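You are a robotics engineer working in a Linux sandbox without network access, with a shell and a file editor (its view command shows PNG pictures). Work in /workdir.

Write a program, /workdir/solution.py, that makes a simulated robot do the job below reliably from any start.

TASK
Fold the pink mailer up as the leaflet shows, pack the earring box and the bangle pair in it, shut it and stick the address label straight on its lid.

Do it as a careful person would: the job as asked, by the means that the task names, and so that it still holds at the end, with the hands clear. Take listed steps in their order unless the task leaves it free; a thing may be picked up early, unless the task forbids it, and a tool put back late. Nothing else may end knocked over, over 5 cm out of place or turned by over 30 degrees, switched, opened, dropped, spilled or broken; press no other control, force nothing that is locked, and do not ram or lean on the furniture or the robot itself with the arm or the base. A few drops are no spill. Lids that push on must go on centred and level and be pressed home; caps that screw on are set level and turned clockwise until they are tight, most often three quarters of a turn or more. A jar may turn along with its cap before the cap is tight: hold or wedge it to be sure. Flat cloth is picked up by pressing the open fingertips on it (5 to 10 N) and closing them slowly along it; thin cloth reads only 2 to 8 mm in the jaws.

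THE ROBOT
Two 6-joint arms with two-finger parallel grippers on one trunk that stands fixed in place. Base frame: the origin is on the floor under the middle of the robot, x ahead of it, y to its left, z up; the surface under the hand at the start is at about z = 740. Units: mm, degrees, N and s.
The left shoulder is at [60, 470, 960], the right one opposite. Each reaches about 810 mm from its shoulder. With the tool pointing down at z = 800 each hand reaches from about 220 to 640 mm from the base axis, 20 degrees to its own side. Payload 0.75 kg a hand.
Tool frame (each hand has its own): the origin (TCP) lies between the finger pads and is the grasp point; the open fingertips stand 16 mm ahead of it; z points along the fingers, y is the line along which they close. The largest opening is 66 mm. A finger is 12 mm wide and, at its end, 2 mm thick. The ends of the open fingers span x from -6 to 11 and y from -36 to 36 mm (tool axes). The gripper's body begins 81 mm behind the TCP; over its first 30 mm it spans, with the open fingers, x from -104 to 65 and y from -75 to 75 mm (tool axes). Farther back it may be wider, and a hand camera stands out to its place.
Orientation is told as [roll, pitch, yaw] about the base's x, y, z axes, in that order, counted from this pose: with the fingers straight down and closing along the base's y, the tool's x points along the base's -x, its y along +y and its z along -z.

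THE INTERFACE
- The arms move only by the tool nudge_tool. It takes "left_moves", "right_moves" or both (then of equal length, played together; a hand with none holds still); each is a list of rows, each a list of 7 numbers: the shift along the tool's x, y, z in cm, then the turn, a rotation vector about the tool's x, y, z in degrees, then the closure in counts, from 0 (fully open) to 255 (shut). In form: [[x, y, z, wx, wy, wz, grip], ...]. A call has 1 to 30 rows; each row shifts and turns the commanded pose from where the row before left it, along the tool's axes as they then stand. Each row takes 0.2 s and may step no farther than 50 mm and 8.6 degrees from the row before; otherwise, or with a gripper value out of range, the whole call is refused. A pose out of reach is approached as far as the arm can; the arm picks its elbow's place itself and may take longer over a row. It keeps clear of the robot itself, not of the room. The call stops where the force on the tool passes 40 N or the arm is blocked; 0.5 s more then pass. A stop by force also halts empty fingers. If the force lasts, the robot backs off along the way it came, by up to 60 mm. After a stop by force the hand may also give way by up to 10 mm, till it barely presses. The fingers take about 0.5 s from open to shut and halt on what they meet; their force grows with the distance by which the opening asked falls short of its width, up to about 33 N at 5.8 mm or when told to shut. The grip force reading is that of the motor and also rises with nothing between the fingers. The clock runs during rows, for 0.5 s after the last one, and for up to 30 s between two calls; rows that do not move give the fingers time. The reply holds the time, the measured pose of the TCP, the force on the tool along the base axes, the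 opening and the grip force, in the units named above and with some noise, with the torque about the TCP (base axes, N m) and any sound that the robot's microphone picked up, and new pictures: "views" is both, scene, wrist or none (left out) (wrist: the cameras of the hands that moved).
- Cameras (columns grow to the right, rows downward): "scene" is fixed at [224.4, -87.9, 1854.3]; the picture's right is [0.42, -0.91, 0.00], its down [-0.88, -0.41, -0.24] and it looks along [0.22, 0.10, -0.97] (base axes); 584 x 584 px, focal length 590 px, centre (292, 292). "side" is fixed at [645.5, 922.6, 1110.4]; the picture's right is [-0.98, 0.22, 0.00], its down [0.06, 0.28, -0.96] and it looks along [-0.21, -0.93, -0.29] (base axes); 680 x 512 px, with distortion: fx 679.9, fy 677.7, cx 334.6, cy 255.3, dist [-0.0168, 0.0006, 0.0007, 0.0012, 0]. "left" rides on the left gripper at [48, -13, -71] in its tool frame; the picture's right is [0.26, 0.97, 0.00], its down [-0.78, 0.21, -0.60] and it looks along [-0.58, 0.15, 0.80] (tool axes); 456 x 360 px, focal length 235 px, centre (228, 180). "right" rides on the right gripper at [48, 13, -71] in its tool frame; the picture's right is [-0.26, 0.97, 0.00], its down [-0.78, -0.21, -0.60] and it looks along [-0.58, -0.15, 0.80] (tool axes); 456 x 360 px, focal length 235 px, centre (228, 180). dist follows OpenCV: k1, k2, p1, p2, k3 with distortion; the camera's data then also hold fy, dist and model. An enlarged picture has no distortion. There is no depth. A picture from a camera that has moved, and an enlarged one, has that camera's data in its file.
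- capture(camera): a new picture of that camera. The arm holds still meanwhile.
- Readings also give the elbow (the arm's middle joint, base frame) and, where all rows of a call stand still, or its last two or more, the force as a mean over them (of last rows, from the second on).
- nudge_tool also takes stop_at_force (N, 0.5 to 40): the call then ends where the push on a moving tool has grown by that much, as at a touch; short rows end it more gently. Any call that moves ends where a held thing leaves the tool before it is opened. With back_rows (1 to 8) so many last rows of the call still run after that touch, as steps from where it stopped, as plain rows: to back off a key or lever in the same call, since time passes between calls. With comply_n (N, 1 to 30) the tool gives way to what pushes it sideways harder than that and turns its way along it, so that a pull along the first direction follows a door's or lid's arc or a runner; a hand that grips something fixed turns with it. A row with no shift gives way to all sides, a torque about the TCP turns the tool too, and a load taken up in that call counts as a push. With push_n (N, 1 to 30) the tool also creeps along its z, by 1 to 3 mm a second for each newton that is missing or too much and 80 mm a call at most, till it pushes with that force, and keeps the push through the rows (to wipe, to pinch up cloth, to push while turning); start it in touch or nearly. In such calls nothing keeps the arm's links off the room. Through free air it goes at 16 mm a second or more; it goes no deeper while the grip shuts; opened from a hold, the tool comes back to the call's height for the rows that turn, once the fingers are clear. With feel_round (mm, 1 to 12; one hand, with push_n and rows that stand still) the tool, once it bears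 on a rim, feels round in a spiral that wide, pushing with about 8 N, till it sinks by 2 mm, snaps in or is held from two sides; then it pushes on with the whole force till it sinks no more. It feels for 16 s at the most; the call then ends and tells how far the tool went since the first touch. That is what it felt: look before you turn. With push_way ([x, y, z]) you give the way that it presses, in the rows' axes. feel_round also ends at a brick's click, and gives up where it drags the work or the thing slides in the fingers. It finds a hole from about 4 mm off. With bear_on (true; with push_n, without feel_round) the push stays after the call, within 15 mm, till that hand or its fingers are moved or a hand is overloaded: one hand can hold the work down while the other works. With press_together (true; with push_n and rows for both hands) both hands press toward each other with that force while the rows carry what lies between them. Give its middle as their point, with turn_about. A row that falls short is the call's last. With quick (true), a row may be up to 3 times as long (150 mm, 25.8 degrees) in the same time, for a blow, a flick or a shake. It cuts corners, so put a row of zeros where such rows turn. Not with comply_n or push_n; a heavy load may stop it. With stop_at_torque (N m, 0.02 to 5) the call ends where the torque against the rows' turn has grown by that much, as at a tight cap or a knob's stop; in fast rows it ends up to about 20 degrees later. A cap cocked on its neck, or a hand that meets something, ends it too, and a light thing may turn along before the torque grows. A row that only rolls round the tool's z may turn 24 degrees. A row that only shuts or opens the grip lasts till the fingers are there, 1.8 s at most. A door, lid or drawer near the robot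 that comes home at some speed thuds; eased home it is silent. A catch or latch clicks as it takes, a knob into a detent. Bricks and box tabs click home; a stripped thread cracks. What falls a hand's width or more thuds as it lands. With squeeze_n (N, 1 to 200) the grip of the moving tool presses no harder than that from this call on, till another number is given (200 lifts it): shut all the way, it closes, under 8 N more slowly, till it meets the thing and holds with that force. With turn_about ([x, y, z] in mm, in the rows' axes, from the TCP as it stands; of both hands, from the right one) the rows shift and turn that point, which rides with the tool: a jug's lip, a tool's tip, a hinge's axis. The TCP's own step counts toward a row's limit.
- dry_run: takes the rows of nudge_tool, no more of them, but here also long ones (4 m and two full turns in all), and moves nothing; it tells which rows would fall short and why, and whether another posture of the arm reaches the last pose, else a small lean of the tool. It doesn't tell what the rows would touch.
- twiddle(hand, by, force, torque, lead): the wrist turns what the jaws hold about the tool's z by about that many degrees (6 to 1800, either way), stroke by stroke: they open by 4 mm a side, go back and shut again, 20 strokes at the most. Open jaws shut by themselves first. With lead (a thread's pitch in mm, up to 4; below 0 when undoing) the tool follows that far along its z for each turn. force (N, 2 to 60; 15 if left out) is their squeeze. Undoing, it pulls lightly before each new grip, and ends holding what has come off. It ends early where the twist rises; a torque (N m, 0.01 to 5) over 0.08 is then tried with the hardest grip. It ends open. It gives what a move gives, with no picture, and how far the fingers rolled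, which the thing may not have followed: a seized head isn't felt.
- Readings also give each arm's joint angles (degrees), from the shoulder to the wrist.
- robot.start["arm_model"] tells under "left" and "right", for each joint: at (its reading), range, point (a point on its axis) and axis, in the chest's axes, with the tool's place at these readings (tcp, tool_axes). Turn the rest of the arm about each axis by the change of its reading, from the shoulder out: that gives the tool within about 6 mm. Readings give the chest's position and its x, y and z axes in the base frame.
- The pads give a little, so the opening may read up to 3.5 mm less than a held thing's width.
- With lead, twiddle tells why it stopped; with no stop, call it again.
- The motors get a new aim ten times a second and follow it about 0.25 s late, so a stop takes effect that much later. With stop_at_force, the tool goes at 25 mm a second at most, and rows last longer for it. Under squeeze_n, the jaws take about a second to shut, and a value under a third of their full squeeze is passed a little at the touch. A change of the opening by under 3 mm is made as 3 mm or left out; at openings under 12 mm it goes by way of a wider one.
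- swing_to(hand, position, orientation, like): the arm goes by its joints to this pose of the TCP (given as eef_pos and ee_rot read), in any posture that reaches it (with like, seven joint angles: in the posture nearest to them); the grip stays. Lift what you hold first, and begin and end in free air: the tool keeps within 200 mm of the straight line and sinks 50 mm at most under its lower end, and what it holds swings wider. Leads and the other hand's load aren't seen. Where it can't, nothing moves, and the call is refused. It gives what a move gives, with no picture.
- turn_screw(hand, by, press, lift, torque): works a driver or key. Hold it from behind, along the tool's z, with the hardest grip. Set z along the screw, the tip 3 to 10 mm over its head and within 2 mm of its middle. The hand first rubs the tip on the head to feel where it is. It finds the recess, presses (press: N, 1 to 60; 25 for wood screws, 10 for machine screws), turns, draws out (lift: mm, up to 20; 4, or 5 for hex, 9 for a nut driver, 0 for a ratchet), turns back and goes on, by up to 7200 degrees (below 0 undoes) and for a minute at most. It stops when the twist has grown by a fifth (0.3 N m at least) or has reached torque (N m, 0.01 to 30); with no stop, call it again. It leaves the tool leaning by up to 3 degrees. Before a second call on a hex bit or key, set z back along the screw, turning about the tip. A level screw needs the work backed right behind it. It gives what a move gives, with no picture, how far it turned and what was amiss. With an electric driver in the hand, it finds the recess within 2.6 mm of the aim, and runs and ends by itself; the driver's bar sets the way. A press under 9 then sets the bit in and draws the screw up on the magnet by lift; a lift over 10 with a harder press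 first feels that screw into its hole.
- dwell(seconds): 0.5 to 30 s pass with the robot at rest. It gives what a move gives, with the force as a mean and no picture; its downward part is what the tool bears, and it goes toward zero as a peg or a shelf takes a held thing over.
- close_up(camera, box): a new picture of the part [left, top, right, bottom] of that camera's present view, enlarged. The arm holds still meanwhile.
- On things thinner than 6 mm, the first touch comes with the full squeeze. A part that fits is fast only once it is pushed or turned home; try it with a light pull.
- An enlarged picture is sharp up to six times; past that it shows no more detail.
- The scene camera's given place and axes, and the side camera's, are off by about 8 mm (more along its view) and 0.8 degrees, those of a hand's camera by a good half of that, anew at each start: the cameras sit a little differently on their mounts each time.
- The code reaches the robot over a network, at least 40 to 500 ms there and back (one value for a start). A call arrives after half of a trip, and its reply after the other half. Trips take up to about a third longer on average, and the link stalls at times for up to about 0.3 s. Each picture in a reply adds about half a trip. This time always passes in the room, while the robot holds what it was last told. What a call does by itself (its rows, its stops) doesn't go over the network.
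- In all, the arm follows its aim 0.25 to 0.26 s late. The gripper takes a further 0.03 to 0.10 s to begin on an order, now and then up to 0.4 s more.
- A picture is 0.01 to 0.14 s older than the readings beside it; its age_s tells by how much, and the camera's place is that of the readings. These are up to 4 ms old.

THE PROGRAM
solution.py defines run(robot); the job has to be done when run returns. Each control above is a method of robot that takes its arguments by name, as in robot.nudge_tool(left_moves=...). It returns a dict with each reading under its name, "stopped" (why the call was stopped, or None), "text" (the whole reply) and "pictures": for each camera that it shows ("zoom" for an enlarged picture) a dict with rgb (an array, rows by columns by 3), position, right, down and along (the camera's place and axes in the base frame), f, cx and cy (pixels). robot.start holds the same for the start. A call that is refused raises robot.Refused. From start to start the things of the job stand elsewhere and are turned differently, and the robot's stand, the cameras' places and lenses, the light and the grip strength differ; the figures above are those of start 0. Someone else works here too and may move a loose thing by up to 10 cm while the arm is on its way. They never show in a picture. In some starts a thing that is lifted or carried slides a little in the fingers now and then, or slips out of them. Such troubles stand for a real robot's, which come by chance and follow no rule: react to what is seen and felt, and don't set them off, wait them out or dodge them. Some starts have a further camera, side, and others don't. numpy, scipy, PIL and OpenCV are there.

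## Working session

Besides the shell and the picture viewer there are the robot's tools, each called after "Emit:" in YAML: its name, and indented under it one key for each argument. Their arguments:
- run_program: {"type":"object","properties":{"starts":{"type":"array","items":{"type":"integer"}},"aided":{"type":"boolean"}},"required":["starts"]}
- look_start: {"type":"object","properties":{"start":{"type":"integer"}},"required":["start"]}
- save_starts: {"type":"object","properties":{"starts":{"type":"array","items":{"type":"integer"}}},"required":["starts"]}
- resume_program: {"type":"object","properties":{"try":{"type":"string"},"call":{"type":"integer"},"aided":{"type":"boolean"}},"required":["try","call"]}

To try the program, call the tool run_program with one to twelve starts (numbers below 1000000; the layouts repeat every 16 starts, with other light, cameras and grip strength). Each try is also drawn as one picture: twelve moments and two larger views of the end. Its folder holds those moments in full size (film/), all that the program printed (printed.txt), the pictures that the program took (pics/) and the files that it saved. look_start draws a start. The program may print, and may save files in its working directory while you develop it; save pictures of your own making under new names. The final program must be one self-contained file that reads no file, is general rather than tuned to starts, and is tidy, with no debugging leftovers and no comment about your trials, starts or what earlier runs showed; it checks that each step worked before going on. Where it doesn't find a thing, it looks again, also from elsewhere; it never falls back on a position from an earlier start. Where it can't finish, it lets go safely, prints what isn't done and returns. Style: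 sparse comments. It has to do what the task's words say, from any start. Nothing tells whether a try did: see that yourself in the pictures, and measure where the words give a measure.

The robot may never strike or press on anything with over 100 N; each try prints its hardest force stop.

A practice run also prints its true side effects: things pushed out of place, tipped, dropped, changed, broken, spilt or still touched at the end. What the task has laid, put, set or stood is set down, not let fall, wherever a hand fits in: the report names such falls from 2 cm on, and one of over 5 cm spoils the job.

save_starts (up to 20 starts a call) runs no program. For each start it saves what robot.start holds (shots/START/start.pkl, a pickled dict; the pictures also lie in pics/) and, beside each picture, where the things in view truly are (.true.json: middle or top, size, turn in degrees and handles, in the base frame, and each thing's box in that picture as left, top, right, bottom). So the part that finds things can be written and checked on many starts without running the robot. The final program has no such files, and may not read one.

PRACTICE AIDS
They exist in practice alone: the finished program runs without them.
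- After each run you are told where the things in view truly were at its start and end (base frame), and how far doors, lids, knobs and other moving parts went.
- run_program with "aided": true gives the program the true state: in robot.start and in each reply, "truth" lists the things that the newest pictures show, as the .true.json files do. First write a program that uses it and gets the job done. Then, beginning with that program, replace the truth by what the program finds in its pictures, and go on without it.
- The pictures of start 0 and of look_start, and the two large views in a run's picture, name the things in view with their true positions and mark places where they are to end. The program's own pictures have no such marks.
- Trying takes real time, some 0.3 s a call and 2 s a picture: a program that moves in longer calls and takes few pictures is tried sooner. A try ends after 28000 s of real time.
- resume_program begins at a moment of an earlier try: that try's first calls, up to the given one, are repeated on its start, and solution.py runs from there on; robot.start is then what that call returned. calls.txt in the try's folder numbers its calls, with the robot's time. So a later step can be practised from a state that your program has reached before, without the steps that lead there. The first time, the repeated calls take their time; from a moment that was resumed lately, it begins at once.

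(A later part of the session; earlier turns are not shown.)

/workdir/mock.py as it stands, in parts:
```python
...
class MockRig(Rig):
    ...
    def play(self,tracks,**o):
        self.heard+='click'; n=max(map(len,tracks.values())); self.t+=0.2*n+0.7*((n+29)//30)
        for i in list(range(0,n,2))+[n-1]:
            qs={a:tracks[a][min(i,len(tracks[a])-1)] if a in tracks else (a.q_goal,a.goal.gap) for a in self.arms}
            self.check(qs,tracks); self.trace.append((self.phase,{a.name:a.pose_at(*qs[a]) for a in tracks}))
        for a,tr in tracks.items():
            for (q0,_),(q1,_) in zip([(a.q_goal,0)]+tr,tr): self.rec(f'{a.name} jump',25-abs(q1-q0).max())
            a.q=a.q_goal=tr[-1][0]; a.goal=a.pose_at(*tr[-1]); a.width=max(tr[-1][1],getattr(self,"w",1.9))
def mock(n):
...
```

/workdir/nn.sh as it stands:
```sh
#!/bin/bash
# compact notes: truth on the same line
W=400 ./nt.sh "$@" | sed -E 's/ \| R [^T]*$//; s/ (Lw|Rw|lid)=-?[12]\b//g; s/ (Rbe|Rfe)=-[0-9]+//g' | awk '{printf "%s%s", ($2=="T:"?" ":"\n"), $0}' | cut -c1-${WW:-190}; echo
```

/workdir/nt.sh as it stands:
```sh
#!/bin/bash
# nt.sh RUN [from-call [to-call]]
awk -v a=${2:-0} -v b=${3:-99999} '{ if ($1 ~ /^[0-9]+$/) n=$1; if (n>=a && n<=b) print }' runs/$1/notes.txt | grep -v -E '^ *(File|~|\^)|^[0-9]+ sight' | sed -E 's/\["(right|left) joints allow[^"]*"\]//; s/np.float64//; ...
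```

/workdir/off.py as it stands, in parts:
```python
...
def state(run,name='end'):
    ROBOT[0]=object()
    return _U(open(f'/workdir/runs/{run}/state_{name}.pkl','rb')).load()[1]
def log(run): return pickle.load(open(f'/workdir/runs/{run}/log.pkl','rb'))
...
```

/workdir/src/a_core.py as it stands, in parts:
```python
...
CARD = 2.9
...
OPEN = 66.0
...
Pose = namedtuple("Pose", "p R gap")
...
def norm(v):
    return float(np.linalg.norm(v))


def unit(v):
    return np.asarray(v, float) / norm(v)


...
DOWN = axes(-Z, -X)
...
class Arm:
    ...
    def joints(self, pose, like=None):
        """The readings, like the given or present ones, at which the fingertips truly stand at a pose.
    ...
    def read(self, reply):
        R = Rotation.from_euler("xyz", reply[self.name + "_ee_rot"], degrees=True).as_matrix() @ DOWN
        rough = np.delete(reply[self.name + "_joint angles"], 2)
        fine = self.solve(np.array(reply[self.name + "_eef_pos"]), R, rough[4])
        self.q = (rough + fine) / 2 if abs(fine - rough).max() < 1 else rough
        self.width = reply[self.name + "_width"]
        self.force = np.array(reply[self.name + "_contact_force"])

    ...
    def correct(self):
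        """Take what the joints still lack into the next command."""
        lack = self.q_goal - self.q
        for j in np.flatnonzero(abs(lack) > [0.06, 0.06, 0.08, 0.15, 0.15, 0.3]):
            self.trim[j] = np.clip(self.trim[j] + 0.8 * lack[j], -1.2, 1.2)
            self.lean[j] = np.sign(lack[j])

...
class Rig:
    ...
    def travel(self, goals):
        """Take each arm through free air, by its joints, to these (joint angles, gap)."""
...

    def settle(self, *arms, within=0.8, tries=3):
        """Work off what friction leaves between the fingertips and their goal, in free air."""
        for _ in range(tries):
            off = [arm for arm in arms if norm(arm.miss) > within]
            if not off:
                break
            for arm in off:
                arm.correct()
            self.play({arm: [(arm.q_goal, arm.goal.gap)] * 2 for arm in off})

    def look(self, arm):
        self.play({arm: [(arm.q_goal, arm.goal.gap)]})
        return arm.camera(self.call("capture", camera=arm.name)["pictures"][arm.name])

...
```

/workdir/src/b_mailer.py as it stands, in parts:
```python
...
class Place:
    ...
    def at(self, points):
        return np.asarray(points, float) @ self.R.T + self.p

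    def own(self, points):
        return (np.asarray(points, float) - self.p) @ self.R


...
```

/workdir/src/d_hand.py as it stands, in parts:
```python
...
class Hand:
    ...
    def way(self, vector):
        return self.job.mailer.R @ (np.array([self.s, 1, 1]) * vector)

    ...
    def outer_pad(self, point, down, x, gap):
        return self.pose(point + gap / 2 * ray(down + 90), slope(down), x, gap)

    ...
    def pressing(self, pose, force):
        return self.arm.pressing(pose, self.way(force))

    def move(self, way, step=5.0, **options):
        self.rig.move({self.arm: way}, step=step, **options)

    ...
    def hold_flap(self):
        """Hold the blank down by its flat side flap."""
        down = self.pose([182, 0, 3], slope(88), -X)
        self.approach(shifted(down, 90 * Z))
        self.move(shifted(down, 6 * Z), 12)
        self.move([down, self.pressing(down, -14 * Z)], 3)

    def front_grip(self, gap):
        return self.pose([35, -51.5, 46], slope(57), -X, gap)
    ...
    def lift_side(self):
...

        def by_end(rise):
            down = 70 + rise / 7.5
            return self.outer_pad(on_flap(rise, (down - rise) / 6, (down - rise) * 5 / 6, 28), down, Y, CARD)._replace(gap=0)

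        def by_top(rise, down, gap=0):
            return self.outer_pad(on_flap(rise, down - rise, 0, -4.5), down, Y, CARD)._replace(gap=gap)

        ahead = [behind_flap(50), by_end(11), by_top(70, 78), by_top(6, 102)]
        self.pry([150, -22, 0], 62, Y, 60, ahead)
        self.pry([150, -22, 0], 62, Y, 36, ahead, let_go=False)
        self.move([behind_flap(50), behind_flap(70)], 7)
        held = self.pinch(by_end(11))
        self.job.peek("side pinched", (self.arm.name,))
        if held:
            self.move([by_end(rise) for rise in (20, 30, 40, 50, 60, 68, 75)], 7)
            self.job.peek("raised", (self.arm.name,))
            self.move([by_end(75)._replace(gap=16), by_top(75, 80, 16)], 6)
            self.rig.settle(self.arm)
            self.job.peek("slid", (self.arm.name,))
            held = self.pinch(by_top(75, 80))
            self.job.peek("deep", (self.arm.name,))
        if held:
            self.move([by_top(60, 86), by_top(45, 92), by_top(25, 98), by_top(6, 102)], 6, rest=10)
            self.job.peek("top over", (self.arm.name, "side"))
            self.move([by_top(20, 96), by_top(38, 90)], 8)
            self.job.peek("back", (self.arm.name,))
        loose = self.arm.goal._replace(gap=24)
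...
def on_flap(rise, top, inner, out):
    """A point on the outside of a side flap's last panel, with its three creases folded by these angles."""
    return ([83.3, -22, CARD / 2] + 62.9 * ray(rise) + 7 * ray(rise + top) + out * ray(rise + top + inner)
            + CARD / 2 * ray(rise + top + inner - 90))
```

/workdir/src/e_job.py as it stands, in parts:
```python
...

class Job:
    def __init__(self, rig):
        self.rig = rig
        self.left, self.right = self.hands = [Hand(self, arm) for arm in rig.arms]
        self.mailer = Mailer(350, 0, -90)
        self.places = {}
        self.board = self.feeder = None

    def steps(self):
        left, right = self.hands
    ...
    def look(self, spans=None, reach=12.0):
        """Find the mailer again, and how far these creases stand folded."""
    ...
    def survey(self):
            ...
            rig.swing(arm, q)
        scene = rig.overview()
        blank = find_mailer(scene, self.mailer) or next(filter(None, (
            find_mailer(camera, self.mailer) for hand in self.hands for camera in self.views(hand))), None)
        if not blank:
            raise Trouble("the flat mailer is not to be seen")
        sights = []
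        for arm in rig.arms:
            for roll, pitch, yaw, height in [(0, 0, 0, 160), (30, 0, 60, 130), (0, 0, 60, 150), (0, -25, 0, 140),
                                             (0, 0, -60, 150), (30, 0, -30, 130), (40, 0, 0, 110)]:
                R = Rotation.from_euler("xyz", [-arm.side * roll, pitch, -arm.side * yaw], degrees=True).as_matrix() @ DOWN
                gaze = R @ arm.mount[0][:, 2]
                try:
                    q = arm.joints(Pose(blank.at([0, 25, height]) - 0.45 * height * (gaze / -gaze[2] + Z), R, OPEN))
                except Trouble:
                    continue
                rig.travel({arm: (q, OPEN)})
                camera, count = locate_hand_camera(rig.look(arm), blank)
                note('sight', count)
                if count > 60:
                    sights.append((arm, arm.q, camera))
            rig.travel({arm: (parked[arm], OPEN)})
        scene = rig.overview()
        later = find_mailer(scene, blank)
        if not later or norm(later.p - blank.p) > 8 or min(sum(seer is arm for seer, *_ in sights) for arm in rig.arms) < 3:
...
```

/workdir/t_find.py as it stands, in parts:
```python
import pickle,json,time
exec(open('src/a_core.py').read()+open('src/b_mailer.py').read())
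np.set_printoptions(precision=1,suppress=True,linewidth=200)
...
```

Emit:
run_program:
  starts: [0,15]
  aided: true

```text
start 0: the program ran to its end; ended at 1249 s after 508 calls; force stops 1, the hardest at 40 N; side effects: none; picture: runs/056_start0/film.png
truly, at the start (base frame, mm): pink mailer middle [354.0, 76.0, 741.0], turned -108.0 degrees; earring box middle [540.0, 393.0, 760.0], turned 6.0 degrees; pink mailer inside top [357.0, 74.0, 743.0], turned -108.0 degrees; bangle pair middle [540.0, 288.0, 761.0], turned 0.0 degrees; address label middle [378.0, -346.0, 815.0], turned -68.0 degrees; pink mailer right wall top middle [307.0, -67.0, 741.0], turned to -0.0 degrees (shut 90.0, open 0.0); pink mailer right inner wall middle [296.0, -99.0, 741.0], turned to -0.0 degrees (shut 90.0, open 0.0); pink mailer right outer wall middle [318.0, -34.0, 741.0], turned to -0.0 degrees (shut 90.0, open 0.0); pink mailer right front ear middle [244.0, 4.0, 741.0], turned to -0.0 degrees (shut 90.0, open 0.0); pink mailer right back ear middle [399.0, -47.0, 741.0], turned to 0.0 degrees (shut 90.0, open 0.0); pink mailer front wall middle [275.0, 101.0, 741.0], turned to 0.0 degrees (shut 90.0, open 0.0); pink mailer back wall middle [433.0, 50.0, 741.0], turned to -0.0 degrees (shut 90.0, open 0.0); pink mailer right lid wing middle [480.0, -66.0, 741.0], turned to 0.0 degrees (shut 90.0, open 0.0); pink mailer lid middle [510.0, 24.0, 741.0], turned to -0.0 degrees (shut 90.0, open 0.0); pink mailer left inner wall middle [411.0, 250.0, 741.0], turned to -0.0 degrees (shut 90.0, open 0.0); pink mailer left wall top middle [400.0, 218.0, 741.0], turned to -0.0 degrees (shut 90.0, open 0.0)
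truly, at the end (base frame, mm): pink mailer middle [363.0, 106.0, 741.0], turned -88.0 degrees; earring box middle [373.0, 66.0, 752.0], turned -86.0 degrees; pink mailer inside top [367.0, 106.0, 743.0], turned -88.0 degrees; bangle pair middle [369.0, 138.0, 753.0], turned -31.0 degrees; address label middle [363.0, 82.0, 804.0], turned -88.0 degrees; order board middle [540.0, 338.0, 745.0], turned 0.0 degrees; pink mailer left wall top middle [361.0, 186.0, 805.0], turned to 83.4 degrees (shut 90.0, open 0.0); pink mailer left outer wall middle [361.0, 190.0, 773.0], turned to 89.6 degrees (shut 90.0, open 0.0); pink mailer left front ear middle [332.0, 185.0, 772.0], turned to 89.5 degrees (shut 90.0, open 0.0); pink mailer left inner wall middle [361.0, 183.0, 775.0], turned to 95.9 degrees (shut 90.0, open 0.0); pink mailer left back ear middle [389.0, 187.0, 771.0], turned to 89.5 degrees (shut 90.0, open 0.0); pink mailer left lid wing middle [363.0, 177.0, 779.0], turned to 93.7 degrees (shut 90.0, open 0.0); pink mailer lid middle [364.0, 106.0, 802.0], turned to 91.5 degrees (shut 90.0, open 0.0); pink mailer right wall top middle [366.0, 26.0, 805.0], turned to 81.5 degrees (shut 90.0, open 0.0); pink mailer front wall middle [311.0, 105.0, 773.0], turned to 89.3 degrees (shut 90.0, open 0.0); pink mailer tuck flap middle [314.0, 105.0, 772.0], turned to 88.1 degrees (shut 90.0, open 0.0)
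truly, parts that move: pink mailer right wall top turns from 90 (shut) to 0 (open) degrees: -0 at the start, -0.5 to 99 on the way, 81.5 at the end; pink mailer right inner wall turns from 90 (shut) to 0 (open) degrees: -0 at the start, -0 to 105.7 on the way, 97.7 at the end; pink mailer right outer wall turns from 90 (shut) to 0 (open) degrees: -0 at the start, -7.3 to 90.5 on the way, 89.6 at the end; pink mailer right front ear turns from 90 (shut) to 0 (open) degrees: -0 at the start, -36.9 to 165.5 on the way, 89.5 at the end; pink mailer right back ear turns from 90 (shut) to 0 (open) degrees: 0 at the start, -29.2 to 165.6 on the way, 89.5 at the end; pink mailer front wall turns from 90 (shut) to 0 (open) degrees: 0 at the start, 0 to 148.5 on the way, 89.3 at the end; pink mailer back wall turns from 90 (shut) to 0 (open) degrees: -0 at the start, -0.1 to 146.7 on the way, 91.1 at the end; pink mailer right lid wing turns from 90 (shut) to 0 (open) degrees: 0 at the start, 0 to 171.3 on the way, 93.2 at the end

start 15: the program ran to its end; ended at 164 s after 111 calls; force stops 0; side effects: none; picture: runs/056_start15/film.png
truly, at the start (base frame, mm): pink mailer middle [382.0, -136.0, 741.0], turned -109.0 degrees; earring box middle [479.0, 177.0, 760.0], turned -115.0 degrees; pink mailer inside top [386.0, -137.0, 743.0], turned -109.0 degrees; bangle pair middle [388.0, 230.0, 761.0], turned -121.0 degrees; address label middle [429.0, -462.0, 815.0], turned -115.0 degrees; pink mailer right back ear middle [427.0, -259.0, 741.0], turned to 0.0 degrees (shut 90.0, open 0.0); pink mailer right outer wall middle [345.0, -245.0, 741.0], turned to -0.0 degrees (shut 90.0, open 0.0); pink mailer right lid wing middle [507.0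, -278.0, 741.0], turned to 0.0 degrees (shut 90.0, open 0.0); pink mailer right wall top middle [334.0, -278.0, 741.0], turned to -0.0 degrees (shut 90.0, open 0.0); pink mailer back wall middle [461.0, -162.0, 741.0], turned to -0.0 degrees (shut 90.0, open 0.0); pink mailer right inner wall middle [323.0, -310.0, 741.0], turned to -0.0 degrees (shut 90.0, open 0.0); pink mailer lid middle [538.0, -188.0, 741.0], turned to -0.0 degrees (shut 90.0, open 0.0); pink mailer left front ear middle [338.0, -12.0, 741.0], turned to -0.0 degrees (shut 90.0, open 0.0); pink mailer right front ear middle [272.0, -207.0, 741.0], turned to -0.0 degrees (shut 90.0, open 0.0); pink mailer left inner wall middle [441.0, 39.0, 741.0], turned to -0.0 degrees (shut 90.0, open 0.0); order board middle [431.0, 205.0, 745.0], turned -121.0 degrees
truly, at the end (base frame, mm): pink mailer middle [382.0, -136.0, 741.0], turned -109.0 degrees; earring box middle [479.0, 177.0, 760.0], turned -115.0 degrees; pink mailer inside top [386.0, -137.0, 743.0], turned -109.0 degrees; bangle pair middle [388.0, 230.0, 761.0], turned -121.0 degrees; address label middle [429.0, -462.0, 815.0], turned -115.0 degrees; pink mailer right inner wall middle [323.0, -310.0, 741.0], turned to -0.0 degrees (shut 90.0, open 0.0); pink mailer right wall top middle [334.0, -278.0, 741.0], turned to -0.0 degrees (shut 90.0, open 0.0); label feeder middle [473.0, -482.0, 777.0], turned -115.0 degrees; pink mailer right outer wall middle [345.0, -245.0, 741.0], turned to -0.0 degrees (shut 90.0, open 0.0); pink mailer right front ear middle [272.0, -207.0, 741.0], turned to -0.0 degrees (shut 90.0, open 0.0); pink mailer right back ear middle [427.0, -259.0, 741.0], turned to 0.0 degrees (shut 90.0, open 0.0);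 order board middle [431.0, 205.0, 745.0], turned -121.0 degrees; pink mailer right lid wing middle [507.0, -278.0, 741.0], turned to 0.0 degrees (shut 90.0, open 0.0); pink mailer front wall middle [304.0, -109.0, 741.0], turned to 0.0 degrees (shut 90.0, open 0.0); pink mailer back wall middle [461.0, -162.0, 741.0], turned to -0.0 degrees (shut 90.0, open 0.0); pink mailer lid middle [538.0, -188.0, 741.0], turned to -0.0 degrees (shut 90.0, open 0.0)
truly, parts that move: pink mailer right back ear turns from 90 (shut) to 0 (open) degrees: 0 at the start, 0 to 0 on the way, 0 at the end; pink mailer right outer wall turns from 90 (shut) to 0 (open) degrees: -0 at the start, -0 to -0 on the way, -0 at the end; pink mailer right lid wing turns from 90 (shut) to 0 (open) degrees: 0 at the start, 0 to 0 on the way, 0 at the end; pink mailer right wall top turns from 90 (shut) to 0 (open) degrees: -0 at the start, -0 to -0 on the way, -0 at the end; pink mailer back wall turns from 90 (shut) to 0 (open) degrees: -0 at the start, -0 to -0 on the way, -0 at the end; pink mailer right inner wall turns from 90 (shut) to 0 (open) degrees: -0 at the start, -0 to -0 on the way, -0 at the end; pink mailer lid turns from 90 (shut) to 0 (open) degrees: -0 at the start, -0 to -0 on the way, -0 at the end; pink mailer left front ear turns from 90 (shut) to 0 (open) degrees: -0 at the start, -0 to -0 on the way, -0 at the end
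all last):
  File "solution.py", line 1806, in run
    experiment(job)
    ~~~~~~~~~~^^^^^
  File "solution.py", line 1877, in experiment
    note('==',k,name,LOG[-1]['reply'].get('t') if LOG else ''); job.mark(f's{k}'); job.attempt(*step)
                                                                                   ~~~~~~~~~~~^^^^^^^
  File "solution.py", line 1249, in attempt
    return step(*arguments)
  File "solution.py", line 1328, in survey
    raise Trouble("the hands' cameras did not see the blank lie still")
<run_path>.Trouble: the hands' cameras did not see the blank lie still
```

View /workdir/runs/056_start0/film.png

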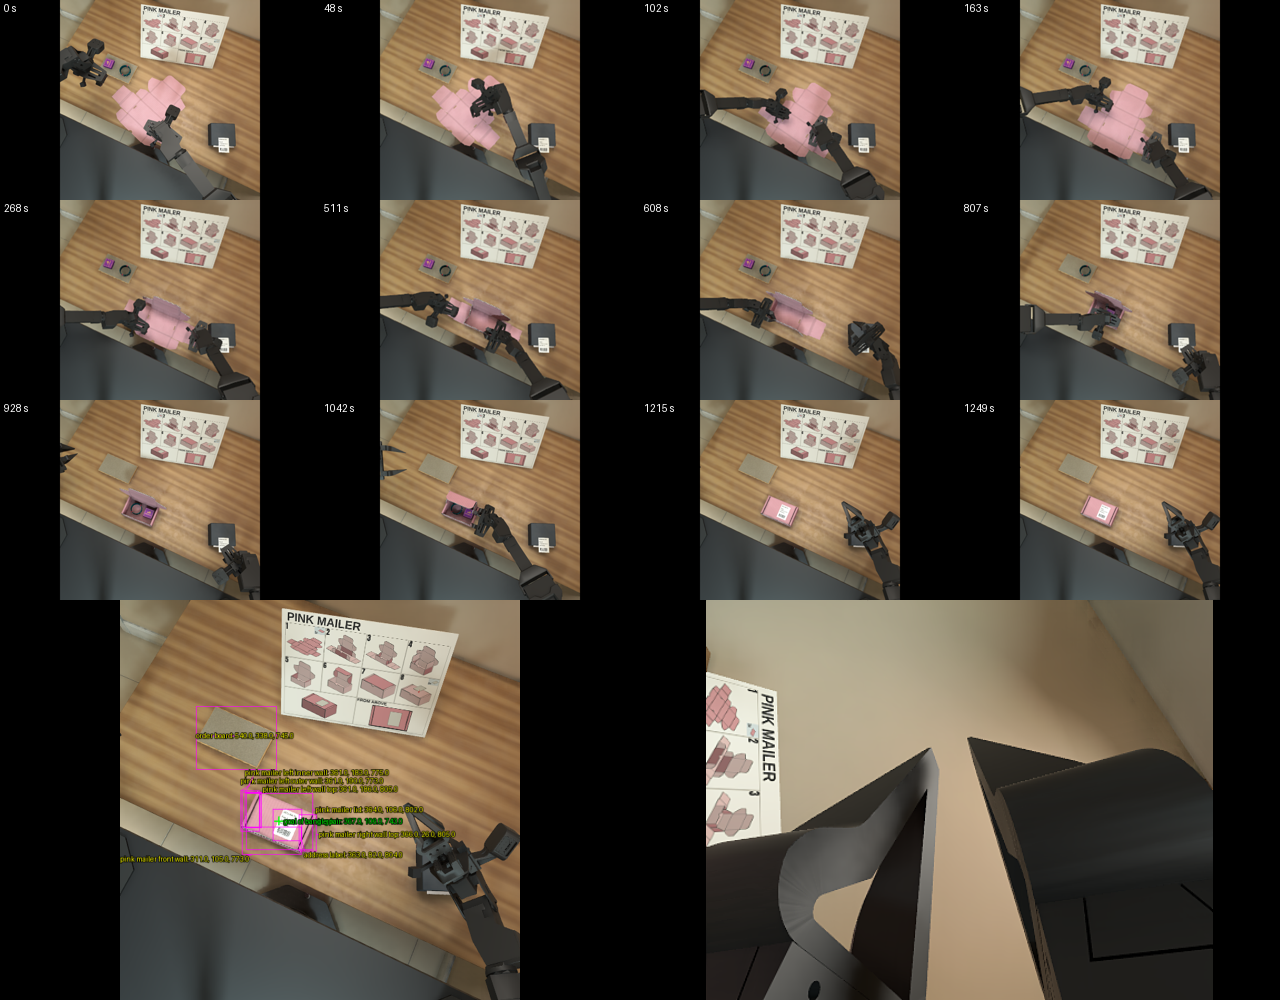

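```bash
cd /workdir; WW=175 ./nn.sh 056_start0 | cut -c1-175; cat runs/056_start15/notes.txt | grep -v -E '^ *(File|~|\^)' | head -30 | cut -c1-150
```

```text
0 == 0 find the things 
49 survey [([0.1, -0.4, 0.6, 0.9, -1.1, -1.1]), ([-0.7, -0.4, 0.1, 0.8, 1.9, 3.1])] [('earring box', ([541.8, 387.7, 751. ]), 6), ('bangle pair', ([541.1, 284. , 751. ]), 0), 
50 look 353 74 -108.7 s=0.97 T: | [-2.4 0.1 1. ] 1 0
50 == 1 fold the back wall up None
51 look 353 74 -108.7 s=0.97 B=-0 T: | [-2.4 0.1 1. ] 1 0
60 look 319 -1 -99.8 s=0.97 T: | [-1.2 0.9 2. ] 1 0
67 look 309 -12 -94.1 s=0.98 T: | [-1.3 0.8 2. ] 0 0
74 look 307 -14 -92.8 s=0.97 T: | [-1. 1.1 2. ] 1 0
84 pried L [-83. 80.4 40.7] miss [-13.5 10.8 -2.7] w 66.0 F [-7 -1 2]
85 released L [-107.1 78.2 42.4] miss [-0.1 0.2 -1.3] w 66.0 F [3 2 -2] 
101 look 307 -14 -93.0 s=0.65 B=87 T: B=87 Rfe=1 Rw=4 | [-0.9 0.7 2. ] 1 0
103 == 2 fold the front wall up 226.2
104 look 307 -15 -93.1 s=0.67 F=6 T: Lbe=-13 Rw=4 | [-1.2 1.1 2. ] 0 0
112 look 361 -19 -90.3 s=0.53 T: Lbe=-13 Rw=4 | [-1.3 1.3 1. ] 0 0
121 pried L [-80. -79. 44.3] miss [-7.1 3.4 -0.6] w 66.0 F [-6 -1 2]
122 released L [-108.9 -76.4 44.2] miss [-1.8 1.6 0.5] w 66.0 F [2 2 -2] 
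127  SOUND ['stopped in row 1 (right hand): the force on the tool passed its limit at 40 N (the readings are from after the stop); the commanded pose is now the measured one']
127 TROUBLE y}, step=step, **options)
 self.play({arm: track[1:] + track[-1:] * rest for arm, track in tracks.items()}, **options)
 return _play(self, tracks, **k)
 raise Trouble(f"the arm was stopped: {reply['stopped']}")
<run_path>.Trouble: the arm was stopped: stopped in row 1 (right hand): the force on the tool passed its limit at 40 N (the readings are from after the stop); the commanded po

136 look 360 -20 -89.4 s=0.49 F=6 T: Lbe=-13 Rw=4 | [-1.9 1.5 1. ] 0 0
145 pried L [-75. -81.2 43.9] miss [-2. 1.1 -1. ] w 65.7 F [-3 0 -1]
146 released L [-107.3 -78.9 42.6] miss [-0.2 -0.9 -1.2] w 65.7 F [1 2 -2] ['stops so far: 1, the hardest at 40 N']
164 look 364 -21 -90.4 s=0.43 T: B=84 F=88 Rw=4 | [-1.8 1.5 2. ] 0 0
166 == 3 lock the left side wall 386.0
167 look 364 -22 -90.6 s=0.48 T: Lbe=-13 Rw=4 | [-2. 1.3 2. ] 1 0
174 look 364 -22 -90.4 s=0.70 B=84 Lbe=-13 Lfe=-15 T: B=84 Lfe=-14 Rw=4 | [-1.5 1.3 2. ] 0 0
179 ear over L [-50.8 39.9 13.6] miss [-0.1 -0.3 -2.9] w 0.0 F [-1 -3 2]
183 look 364 -22 -90.5 s=0.69 B=77 Lbe=97 Lfe=-14 T: B=76 Lbe=97 Lfe=-14 Rw=4 | [-0.9 1.4 2. ] 0 0
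190 look 363 -22 -90.5 s=0.65 B=89 Lbe=97 Lfe=-14 T: B=87 Lbe=97 Lfe=-14 Rw=4 | [-1.1 1.6 2. ] 0 0
194 ear over L [-46.3 -37.2 13.4] miss [-0.3 4.3 0.1] w 0.0 F [-1 -1 2] ['stops so far: 1, the hardest at 40 N']
198 look 363 -22 -90.5 s=0.65 B=89 Lbe=97 Lfe=98 T: B=87 Lbe=97 Lfe=97 Rw=4 | [-1.3 0.8 2. ] 0 0
205 pried L [-146.8 -24.2 62.2] miss [-3.4 3.2 1.1] w 66.0 F [-4 -1 1]
206 released L [-190.6 -20.7 55.7] miss [1.5 1.3 0.7] w 65.7 F [2 2 -1] ['stops so far: 1, the hardest at 40 N']
212 pried L [-162. -22.4 48.3] miss [-2.8 3.5 0.7] w 66.0 F [-2 0 -2] ['stops so far: 1, the hardest at 40 N']
214 side pinched L [-155.1 -21.1 45. ] miss [5.4 0.9 2.5] w 1.8 F [7 2 0] ['stops so far: 1, the hardest at 40 N']
215 raised L [-108.5 -21.3 92.5] miss [-2.3 0.7 -4. ] w 1.8 F [-3 -2 -4]
219 slid L [-101.7 -17.3 67.7] miss [-1.6 4.7 3. ] w 16.5 F [-5 3 15]
220 deep L [-98.9 -28.6 57.4] miss [1.1 -6.6 -7.3] w 2.4 F [0 1 3] ['stops so far: 1, the hardest at 40 N']
221 top over L [-145.5 -29.6 5.7] miss [-0.2 -7.6 -4.8] w 2.1 F [-5 -2 4] ['stops so far: 1, the hardest at 40 N']
222 back L [-137.3 -29.5 35.9] miss [-4.4 -7.5 -6.8] w 2.1 F [-2 1 1] ['stops so far: 1, the hardest at 40 N']
223 free L [-131.3 -29.2 110.5] miss [1.6 -7.2 -7.2] w 24.3 F [0 1 -2] ['stops so far: 1, the hardest at 40 N']
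226 drawn L [-87.9 -28.8 50.3] miss [3.1 -6.8 -2. ] w 57.9 F [-2 -2 4] ['stops so far: 1, the hardest at 40 N']
227 ironed L [-68.8 -23.5 50.5] miss [6.2 1.7 10.6] w 34.8 F [-8 -2 16] ['stops so far: 1, the hardest at 40 N']
228 low L [-67.2 -25.7 6.6] miss [1.3 -6.7 -2.4] w 32.7 F [-5 -1 6] ['stops so far: 1, the hardest at 40 N']
229  SOUND ['stopped in row 7 (left hand): the held thing left the tool; the commanded pose is now the measured one']
230  SOUND ['heard: click']
233 squeezed L [-79.2 -25.5 4.2] miss [2.3 -5.4 2. ] w 9.3 F [-3 -2 12]
237 == 4 lock the right side wall 574.3
239 look 362 -22 -90.4 s=0.30 T: Rw=4 | [-0.5 1.3 1. ] 0 0
252 look 361 68 -90.3 s=0.53 B=90 T: B=89 Li=97 Lt=83 | [-1.3 -0.2 2. ] 0 0
259 ear over L [-36.3 -52.7 45.4] miss [4.8 4.1 11. ] w 2.4 F [1 0 14]
263 look 361 68 -90.2 s=0.54 B=91 Rbe=98 T: B=90 Li=97 Lt=83 Rbe=97 | [-1.9 -0.4 2. ] 1 0
268 ear over R [50.1 -35.9 15.5] miss [4.3 6.8 2.1] w 0.0 F [3 0 1] ['stops so far: 1, the hardest at 40 N']
272 look 361 68 -90.2 s=0.49 B=91 Rbe=98 Rfe=98 T: B=90 Li=97 Lt=83 Rbe=97 Rfe=97 | [-1.7 -0.2 2. ] 1 0
280 pried L [-37.1 -52.4 45.1] miss [3.5 4.2 10.7] w 2.4 F [0 -2 15]
281 released R [192.6 -22.8 53.7] miss [0.5 -0.8 -1.3] w 66.0 F [-3 2 -1] ['stops so far: 1, the hardest at 40 N']
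287 pried R [164. -24.3 46.5] miss [5. 2.5 -1.5] w 66.0 F [3 1 -2] ['stops so far: 1, the hardest at 40 N']
289 side pinched R [156.3 -22.9 43.4] miss [-4.2 -0.9 0.9] w 1.8 F [-7 2 -4] ['stops so far: 1, the hardest at 40 N']
290 raised L [-37. -51.3 46.5] miss [3.6 5.4 12.2] w 2.4 F [-3 -2 18]
294 slid L [-36.5 -52.6 45. ] miss [4.1 4.1 10.6] w 2.4 F [-1 -1 15]
295 deep R [99.1 -23.3 65.4] miss [-1. -1.3 0.7] w 2.1 F [0 0 0] ['stops so far: 1, the hardest at 40 N']
296 top over R [145.1 -23.2 12.1] miss [-0.3 -1.2 1.6] w 2.1 F [4 -2 2] ['stops so far: 1, the hardest at 40 N']
297 back R [133. -23.5 42.2] miss [0.1 -1.5 -0.5] w 2.1 F [-1 1 0] ['stops so far: 1, the hardest at 40 N']
298 free R [131.8 -24.8 115.7] miss [-1. -2.8 -2. ] w 24.3 F [0 0 -2] ['stops so far: 1, the hardest at 40 N']
301 drawn R [89.2 -24.4 53. ] miss [-1.8 -2.4 0.7] w 57.9 F [4 -2 3] ['stops so far: 1, the hardest at 40 N']
302 ironed R [71.4 -24. 44.5] miss [-4. 1.2 5.5] w 34.5 F [2 0 5] ['stops so far: 1, the hardest at 40 N']
303 low R [66.5 -20.7 13.5] miss [-2. -1.7 4.5] w 33.9 F [6 -1 5] ['stops so far: 1, the hardest at 40 N']
304  SOUND ['stopped in row 7 (right hand): the held thing left the tool; the commanded pose is now the measured one']
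308  SOUND ['heard: click']
308 squeezed L [-37.3 -51.4 45.2] miss [3.3 5.3 10.8] w 2.4 F [-3 -2 17]
312 == 5 pack the earring box 765.1
314 look 363 71 -88.9 s=0.38 lid=0 T: Li=96 Lt=83 Rw=5 | [-0.7 -0.4 1. ] 1 0
318 seen earring box (([-0.1, 1.6, -1.5]), 0, 749) [540.0, 393.0, 760.0]
324 gripped L [-316.6 184.1 14.1] miss [-0.1 -0.3 -0.4] w 48.6 F [0 -1 7]
330 down L [17.5 9.9 7.5] miss [0.5 1.9 1.1] w 48.6 F [-2 -1 0] ['stops so far: 1, the hardest at 40 N']
335 lies earring box (([16.8, 8.6, 2.9]), 0) [14.5 9.3 12. ] 335  T: B=90 Lt=83 Ri=99 Rw=5 Rt=80 | [-0.7 -0.4 1. ] 1 0
341 lies earring box (([37.4, 8.8, 2.9]), 1) [34.5 9.9 12. ] 341  T: B=90 Lt=83 Ri=99 Rw=5 Rt=80 | [-0.7 -0.4 1. ] 1 0
343 == 6 pack the bangle pair 836.0
345 look 363 71 -88.9 s=0.40 lid=0 T: Lt=83 Ri=99 Rw=5 Rt=80 | [-0.7 -0.4 1. ] 1 0
348 seen bangle pair (([-0.5, 0.3, -1.6]), -30, 749) [540.0, 288.0, 761.0]
354 gripped L [-184.9 200.4 17.4] miss [1. 3.7 0. ] w 3.0 F [0 1 0]
361 down L [0.8 9. 11.5] miss [2. 1. 2.1] w 2.7 F [-1 -1 1] ['stops so far: 1, the hardest at 40 N']
366 lies bangle pair (([-29.6, 7. , 2.9]), -1) [-31.6 7.2 13. ] 366  T: B=90 Li=96 Lt=83 Ri=99 Rw=5 Rt=80 | [-0.7 -0.4 1. ] 1 0
368 == 7 fold the lid's right wing 889.6
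370 look 363 71 -88.7 s=0.43 lid=0 Rw=6 T: Lt=83 Ri=99 Rw=5 Rt=80 | [-1.3 -0.1 1. ] 1 0
386 look 365 101 -88.2 s=0.45 Rw=6 T: Li=96 Lt=83 Rw=5 | [-0.9 -0.7 1. ] 0 0
397 wing 85 L [-83.6 -17.4 65.9] miss [6.3 7.3 13.2] w 48.0 F [-3 -1 22]
398 wing flat R [40.1 47. 119.1] miss [0.6 -0.5 -3.5] w 7.8 F [4 -3 1] ['stops so far: 1, the hardest at 40 N']
403 look 365 101 -88.4 s=0.44 Rw=95 T: B=90 Li=96 Lt=83 Rw=93 | [-0.8 -0.6 2. ] 0 0
405 == 8 shut the lid 974.2
407 look 365 101 -88.4 s=0.43 tuck=-2 T: Lt=83 Ri=98 Rw=93 Rt=81 | [-1.2 -0.6 1. ] 0 0
417 tuck over L [-58.2 23.3 151. ] miss [-1.2 -0.4 2.5] w 1.8 F [-3 -4 6]
423 look 365 100 -88.8 s=0.40 tuck=60 T: B=90 Lt=83 Ri=98 Rw=93 Rt=81 tuck=60 | [-1.6 -0. 2. ] 1 0
427 wing 85 L [-83.7 45.6 123.1] miss [-6. 3.4 0.7] w 65.7 F [-2 3 -2]
428 wing flat L [-41.4 48.1 121.9] miss [-2. 1.7 -0.6] w 8.1 F [0 -2 1] ['stops so far: 1, the hardest at 40 N']
433 look 365 100 -88.6 s=0.37 tuck=65 Lw=95 T: B=90 Lw=94 Ri=98 Rw=93 Rt=81 tuck=60 | [-2.3 -0.1 2. ] 1 0
437 tuck bent L [-0. 39.9 155.9] miss [1.5 0.4 3.9] w 31.2 F [-2 -1 7]
438 tuck 3 L [ 1.8 4.6 135.6] miss [3.3 3.6 9. ] w 29.4 F [2 3 5] ['stops so far: 1, the hardest at 40 N']
439 tuck near L [ 1. -17.7 99.8] miss [4.5 -1.8 4.5] w 36.3 F [-1 -2 7] ['stops so far: 1, the hardest at 40 N']
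440 tuck in L [ 1.1 -19.9 73.8] miss [5.1 -7.1 2.3] w 48.3 F [-2 -5 8] ['stops so far: 1, the hardest at 40 N']
441 let go L [-2.4 -44.3 75.3] miss [-0.5 3. 0.4] w 66.0 F [2 3 -1] ['stops so far: 1, the hardest at 40 N']
442 pressed L [-3.2 -48.8 56.5] miss [7.7 6.3 15.1] w 66.0 F [-8 -5 22]
444 off L [-0.1 -48.2 125.9] miss [-0.1 -0.4 -1.6] w 66.0 F [-1 0 -2]
447 look 365 100 -89.0 s=0.43 lid=92 tuck=96 T: B=91 Lw=94 lid=92 Ri=98 Rw=93 Rt=81 tuck=88 LABEL [378.0, -346.0, 815.0] [446.4 4.5 75. ] yaw -68.0 tilt 0 z [815.0, 816.0] siz
449 == 9 lay the label on the lid 1097.4
451 look 366 100 -88.8 s=0.41 T: lid=91 Ri=98 Rw=93 Rt=81 tuck=88 LABEL [378.0, -346.0, 815.0] [446.6 2.8 75. ] yaw -68.0 tilt 0 z [815.0, 816.0] size [50.0, 70.0, 0.0] | [-1.
457 close address label [-0. 0. 0.] 0.1 s=0.99 457  T: Li=96 Lw=94 Lt=83 Rt=81 LABEL [378.0, -346.0, 815.0] [446.6 2.8 75. ] yaw -68.0 tilt 0 z [815.0, 816.0] size [50.0, 70.0
464 pinched L [-437. 89.2 217.2] miss [0.3 -2.6 -1.8] w 66.0 F [0 1 0]
469 close address label [0. 0. 0.] 0.0 s=0.00 469  T: B=91 Lt=83 lid=91 Ri=98 Rw=93 Rt=81 tuck=88 LABEL [366.0, 81.0, 885.0] [19.4 -0.1 145. ] yaw -88.0 tilt 18 z [875.0, 894.
471 look 366 101 -89.0 s=0.45 T: B=91 Lt=83 lid=91 Ri=98 Rw=93 Rt=81 tuck=88 LABEL [366.0, 81.0, 885.0] [19.6 0.1 145. ] yaw -88.0 tilt 18 z [876.0, 895.0] size [50.0, 70.0, 0
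474 close address label [1. -0.6 0. ] 0.8 s=0.66 474  T: B=91 Lt=83 lid=91 Ri=98 Rw=93 Rt=81 tuck=88 LABEL [366.0, 80.0, 832.0] [20.6 0. 92. ] yaw -88.0 tilt 18 z [823.0, 842.
479 tacked L [18.7 22.2 66.6] miss [5.8 2.8 12.4] w 0.0 F [-3 -1 17]
485 == 10 press the label down 1181.4
487 look 363 105 -88.6 s=0.42 T: B=91 Li=96 Lw=94 Lt=83 lid=92 tuck=88 LABEL [363.0, 82.0, 804.0] [22.9 -0.9 64. ] yaw -88.0 tilt 3 z [802.0, 806.0] size [50.0, 70.0, 0.0] | [
497 look 363 105 -88.6 s=0.42 T: Li=96 Lw=94 Lt=83 lid=92 Rt=82 tuck=88 LABEL [363.0, 82.0, 804.0] [22.8 -0.9 64. ] yaw -88.0 tilt 3 z [802.0, 806.0] size [50.0, 70.0, 0.0] | 
507 look 363 105 -88.7 s=0.42 T: Li=96 Lw=94 Lt=83 lid=92 Rt=82 tuck=88 LABEL [363.0, 82.0, 804.0] [22.8 -0.8 64. ] yaw -88.0 tilt 3 z [802.0, 806.0] size [50.0, 70.0, 0.0] | 
508 close address label [2.1 -1.5 0. ] 0.0 s=1.00 508  T: Li=96 Lw=94 Lt=83 lid=92 Rt=82 tuck=88 LABEL [363.0, 82.0, 804.0] [22.8 -0.8 64. ] yaw -88.0 tilt 3 z [802.0, 806.0] 
508 end L [-409.7 -48. 172. ] miss [-1.5 -1.2 -2.2] w 0.0 F [-1 2 0]

0 == 0 find the things 
6 sight 183
9 sight 163
13 sight 205
16 sight 187
19 sight 235
22 sight 185
25 sight 195
28 sight 161
31 sight 159
33 TROUBLE Traceback (most recent call last):
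 return step(*arguments)
 raise Trouble("the hands' cameras did not see the blank lie still")
<run_path>.Trouble: the hands' cameras did not see the blank lie still

43 sight 172
46 sight 150
50 sight 201
53 sight 187
56 sight 236
59 sight 188
62 sight 199
65 sight 159
68 sight 158
70 TROUBLE Traceback (most recent call last):
 return step(*arguments)
 raise Trouble("the hands' cameras did not see the blank lie still")
<run_path>.Trouble: the hands' cameras did not see the blank lie still

80 sight 170
```

```bash
cd /workdir && python3 - <<'EOF'
from off import *
m=state('056_start0','s3').mailer
for e in log('056_start0'):
    if 113<=e['n']<=128 or 140<=e['n']<=160:
        r=e['reply']
        if 'left_eef_pos' in r: print(e['n'],e['name'][:5],[k[0]+str(len(v)) for k,v in e['args'].items() if 'moves' in k] or e['args'].get('hand'),'L',m.own(e['here']['left'][0]).round(),np.round(np.array(r['left_contact_force'])@m.R),'R',m.own(e['here']['right'][0]).round(),np.round(np.array(r['right_contact_force'])@m.R))
EOF
```

```text
113 nudge ['r8'] L [-295.   47.  244.] [ 1.  2. -0.] R [182.  -7.  93.] [ 1. -2. -0.]
114 nudge ['r7'] L [-295.   47.  244.] [-0.  1. -0.] R [181.  -6.  10.] [-1.  1.  1.]
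115 nudge ['r8'] L [-295.   47.  244.] [0. 1. 0.] R [182.  -6.   4.] [ 1.  0. 22.]
116 nudge ['l9'] L [-109.  -85.   45.] [-2. -1.  1.] R [182.  -6.   4.] [ 2. -2. 24.]
117 nudge ['l3'] L [-101.  -84.   15.] [-2. -1.  1.] R [182.  -6.   4.] [ 2. -2. 24.]
118 nudge ['l2'] L [-102.  -80.   14.] [-2. -1.  1.] R [182.  -6.   4.] [ 1. -1. 24.]
119 nudge ['l2'] L [-100.  -82.   16.] [ 1.  1. -1.] R [182.  -6.   4.] [ 2. -1. 24.]
120 nudge ['l2'] L [-102.  -82.   13.] [1. 0. 2.] R [182.  -6.   4.] [ 3. -2. 23.]
121 nudge ['l27'] L [-81. -83.  44.] [-6. -1.  2.] R [182.  -6.   4.] [ 2. -1. 23.]
122 nudge ['l5'] L [-110.  -80.   44.] [ 2.  2. -2.] R [182.  -6.   4.] [ 2. -2. 25.]
123 nudge ['l14'] L [-140.  -87.   67.] [1. 0. 0.] R [182.  -6.   4.] [ 3. -1. 24.]
124 nudge ['l1'] L [-141.  -87.   66.] [0. 0. 0.] R [182.  -6.   4.] [ 3. -2. 25.]
125 nudge ['l7'] L [-120.  -88.   15.] [-1. -2.  2.] R [182.  -6.   4.] [ 2. -1. 24.]
126 nudge ['l12'] L [-93. -88.  11.] [-2. -1.  1.] R [182.  -6.   4.] [ 2. -2. 24.]
127 nudge ['l3'] L [-91. -88.  12.] [0. 0. 1.] R [182.  -7.   5.] [1. 0. 1.]
128 swing left L [-90. -88.  12.] [-1. -1. -0.] R [182.  -7.   5.] [1. 0. 2.]
140 nudge ['l11'] L [-107.  -85.   45.] [-1. -1.  1.] R [183.  -2.   4.] [ 1. -0. 20.]
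141 nudge ['l3'] L [-99. -84.  16.] [-1. -2.  2.] R [183.  -2.   4.] [ 2.  1. 20.]
142 nudge ['l2'] L [-100.  -83.   15.] [-2. -2.  1.] R [183.  -2.   4.] [ 2.  1. 21.]
143 nudge ['l2'] L [-100.  -83.   14.] [-2. -1.  1.] R [183.  -2.   4.] [ 2. -1. 21.]
144 nudge ['l2'] L [-99. -84.  14.] [-0.  1. -2.] R [183.  -2.   4.] [ 1.  0. 20.]
145 nudge ['l27'] L [-74. -87.  44.] [-3. -0. -1.] R [183.  -2.   4.] [ 1. -0. 22.]
146 nudge ['l5'] L [-107.  -85.   43.] [ 1.  2. -2.] R [183.  -2.   4.] [ 1. -0. 21.]
147 nudge ['l14'] L [-138.  -90.   67.] [ 1.  1. -0.] R [183.  -2.   4.] [ 1.  0. 22.]
148 nudge ['l1'] L [-139.  -90.   67.] [1. 1. 0.] R [183.  -2.   4.] [ 1.  0. 23.]
149 nudge ['l7'] L [-117.  -90.   14.] [-3. -1.  3.] R [183.  -2.   4.] [ 3.  0. 22.]
150 nudge ['l2'] L [-118.  -94.   14.] [ 0.  1. -3.] R [183.  -2.   4.] [ 1.  0. 23.]
151 nudge ['l2'] L [-117.  -87.   16.] [ 0. -1. -1.] R [183.  -2.   4.] [ 2. -0. 22.]
152 nudge ['l2'] L [-119.  -91.   12.] [-0.  1.  3.] R [183.  -2.   4.] [ 2.  0. 23.]
153 nudge ['l12'] L [-92. -87.  11.] [-3. -1.  1.] R [183.  -2.   4.] [ 2. -1. 22.]
154 nudge ['l3'] L [-90. -87.  13.] [-6. -2.  6.] R [183.  -2.   4.] [ 2.  1. 21.]
155 nudge ['l12'] L [-89. -81.  33.] [-3. -3.  0.] R [183.  -2.   4.] [ 1. -0. 21.]
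156 nudge ['l17'] L [-95. -55.  29.] [-3. -3.  0.] R [183.  -2.   4.] [ 1.  1. 21.]
157 nudge ['l13'] L [-90. -36.  23.] [-17. -14.  24.] R [184.  -1.   4.] [ 3.  1. 21.]
158 dwell None L [-88. -32.  22.] [-6. -6. 13.] R [184.  -1.   4.] [ 3. -0. 23.]
159 nudge ['l14'] L [-91. -51.  38.] [ 5.  3. -1.] R [184.  -1.   4.] [ 1. -0. 23.]
160 nudge ['l2'] L [-90. -51.  39.] [ 0.  1. -0.] R [184.  -1.   4.] [ 1.  0. 22.]
```

```bash
cd /workdir && python3 - <<'EOF'
p='src/e_job.py'; s=open(p).read()
a=s.index('            for roll, pitch, yaw, height in ['); b=s.index('                rig.travel({arm: (q, OPEN)})')
s=s[:a]+'            for q in sighting(arm, blank):\n'+s[b:]
s=s.replace('''class Job:
''','''def sighting(arm, blank):
    """Joint angles, with the hand turned in many ways, at which its camera sees the blank."""
    near = unit((arm.shoulder - blank.p) * [1, 1, 0])
    for roll, pitch, yaw, height in [(0, 0, 0, 160), (30, 0, 60, 130), (0, 0, 60, 150), (0, -25, 0, 140),
                                     (0, 0, -60, 150), (30, 0, -30, 130), (40, 0, 0, 110)]:
        R = Rotation.from_euler("xyz", [-arm.side * roll, pitch, -arm.side * yaw], degrees=True).as_matrix() @ DOWN
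        gaze = R @ arm.mount[0][:, 2]
        for by in (0, 50, 100, 150):
            with suppress(Trouble):
                yield arm.joints(Pose(blank.at([0, 25, height]) - 0.45 * height * (gaze / -gaze[2] + Z) + by * near, R, OPEN))
                break


class Job:
''')
open(p,'w').write(s)
p='src/d_hand.py'; s=open(p).read()
s=s.replace('''        def by_top(rise, down, gap=0):
            return self.outer_pad(on_flap(rise, down - rise, 0, -4.5), down, Y, CARD)._replace(gap=gap)
''','''        def by_top(rise, down, gap=CARD):
            return self.outer_pad(on_flap(rise, down - rise, 0, -4.5), down, Y, gap)._replace(gap=gap - CARD)
''')
s=s.replace('''        def by_end(rise):
            down = 70 + rise / 7.5
            return self.outer_pad(on_flap(rise, (down - rise) / 6, (down - rise) * 5 / 6, 28), down, Y, CARD)._replace(gap=0)
''','''        def by_end(rise, gap=CARD):
            down = 70 + rise / 7.5
            return self.outer_pad(on_flap(rise, (down - rise) / 6, (down - rise) * 5 / 6, 26), down, Y, gap)._replace(gap=gap - CARD)
''')
s=s.replace('''            self.move([by_end(75)._replace(gap=16), by_top(75, 80, 16)], 6)
            self.rig.settle(self.arm)
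''','''            self.move([by_end(75, 26), by_top(75, 80, 26)], 6)
''')
s=s.replace("        self.move([down, self.pressing(down, -14 * Z)], 3)\n\n    def front_grip","        self.move([down, self.pressing(down, -11 * Z)], 3)\n\n    def front_grip")
open(p,'w').write(s)
p='src/a_core.py'; s=open(p).read()
a=s.index('    def settle('); b=s.index('    def look(self, arm)')
s=s[:a]+'''    def settle(self, arm):
        """Work off what friction leaves between the fingertips and their goal, unless something is in their way."""
        for _ in range(3):
            if norm(arm.miss) < 0.8 or norm(arm.force) > 9:
                return
            arm.correct()
            self.play({arm: [(arm.q_goal, arm.goal.gap)] * 2})

'''+s[b:]
open(p,'w').write(s)
EOF
grep -n "settle(" src/*.py | grep -v "settle(self.arm)\|settle(arm)\|settle(hand.arm)"; python3 - <<'EOF'
from mock import *
for n in range(16):
    job=mock(n); print(n,[len(list(sighting(a,job.mailer))) for a in job.rig.arms],end='; ')
# force readings in free air at settle calls
L=log('056_start0')
F=[norm(e['reply'][k[:-6]+'_contact_force']) for e in L if 'args' in e for k,v in e['args'].items() if 'moves' in k and len(v)==2]
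print(np.percentile(F,[50,80,90,95,100]))
# settle effect
for e,p in zip(L[1:],L):
    for k,v in e.get('args',{}).items():
        if 'moves' in k and len(v)==2 and 100<e['n']<330:
            a=k[:-6]; print(e['n'],a[0],round(norm(p['here'][a][0]-e['goal'][a][0]),1),'>',round(norm(e['here'][a][0]-e['goal'][a][0]),1),end=' | ')
EOF
```

```text
src/a_core.py:353:    def settle(self, arm):
0 [7, 7]; 1 [7, 7]; 2 [7, 7]; 3 [7, 7]; 4 [7, 7]; 5 [7, 7]; 6 [7, 7]; 7 [7, 7]; 8 [7, 7]; 9 [7, 7]; 10 [7, 7]; 11 [7, 7]; 12 [7, 7]; 13 [7, 7]; 14 [7, 7]; 15 [6, 7]; [ 2.6  3.6  4.3  4.9 15.6]
118 l 2.0 > 1.8 | 119 l 1.8 > 1.8 | 120 l 1.8 > 1.5 | 142 l 1.1 > 1.1 | 143 l 1.1 > 1.5 | 144 l 1.5 > 0.9 | 150 l 1.5 > 4.6 | 151 l 4.6 > 3.4 | 152 l 3.4 > 2.4 | 160 l 7.4 > 8.4 | 170 r 2.7 > 1.9 | 171 r 1.9 > 0.8 | 202 l 1.0 > 2.1 | 203 l 2.1 > 0.7 | 209 l 1.3 > 1.2 | 210 l 1.2 > 1.5 | 211 l 1.5 > 1.3 | 217 l 6.1 > 5.9 | 218 l 5.9 > 5.9 | 219 l 5.9 > 5.8 | 244 l 10.9 > 1.7 | 245 l 1.7 > 2.3 | 246 l 2.3 > 1.2 | 276 r 2.3 > 1.1 | 277 r 1.1 > 3.1 | 278 r 3.1 > 1.6 | 284 r 2.4 > 1.1 | 285 r 1.1 > 1.0 | 286 r 1.0 > 1.4 | 292 r 5.1 > 1.9 | 293 r 1.9 > 1.9 | 294 r 1.9 > 1.6 | 320 l 3.1 > 1.9 | 321 l 1.9 > 1.9 | 322 l 1.9 > 1.0 | 328 l 2.4 > 3.1 | 329 l 3.1 > 0.7 | 
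```

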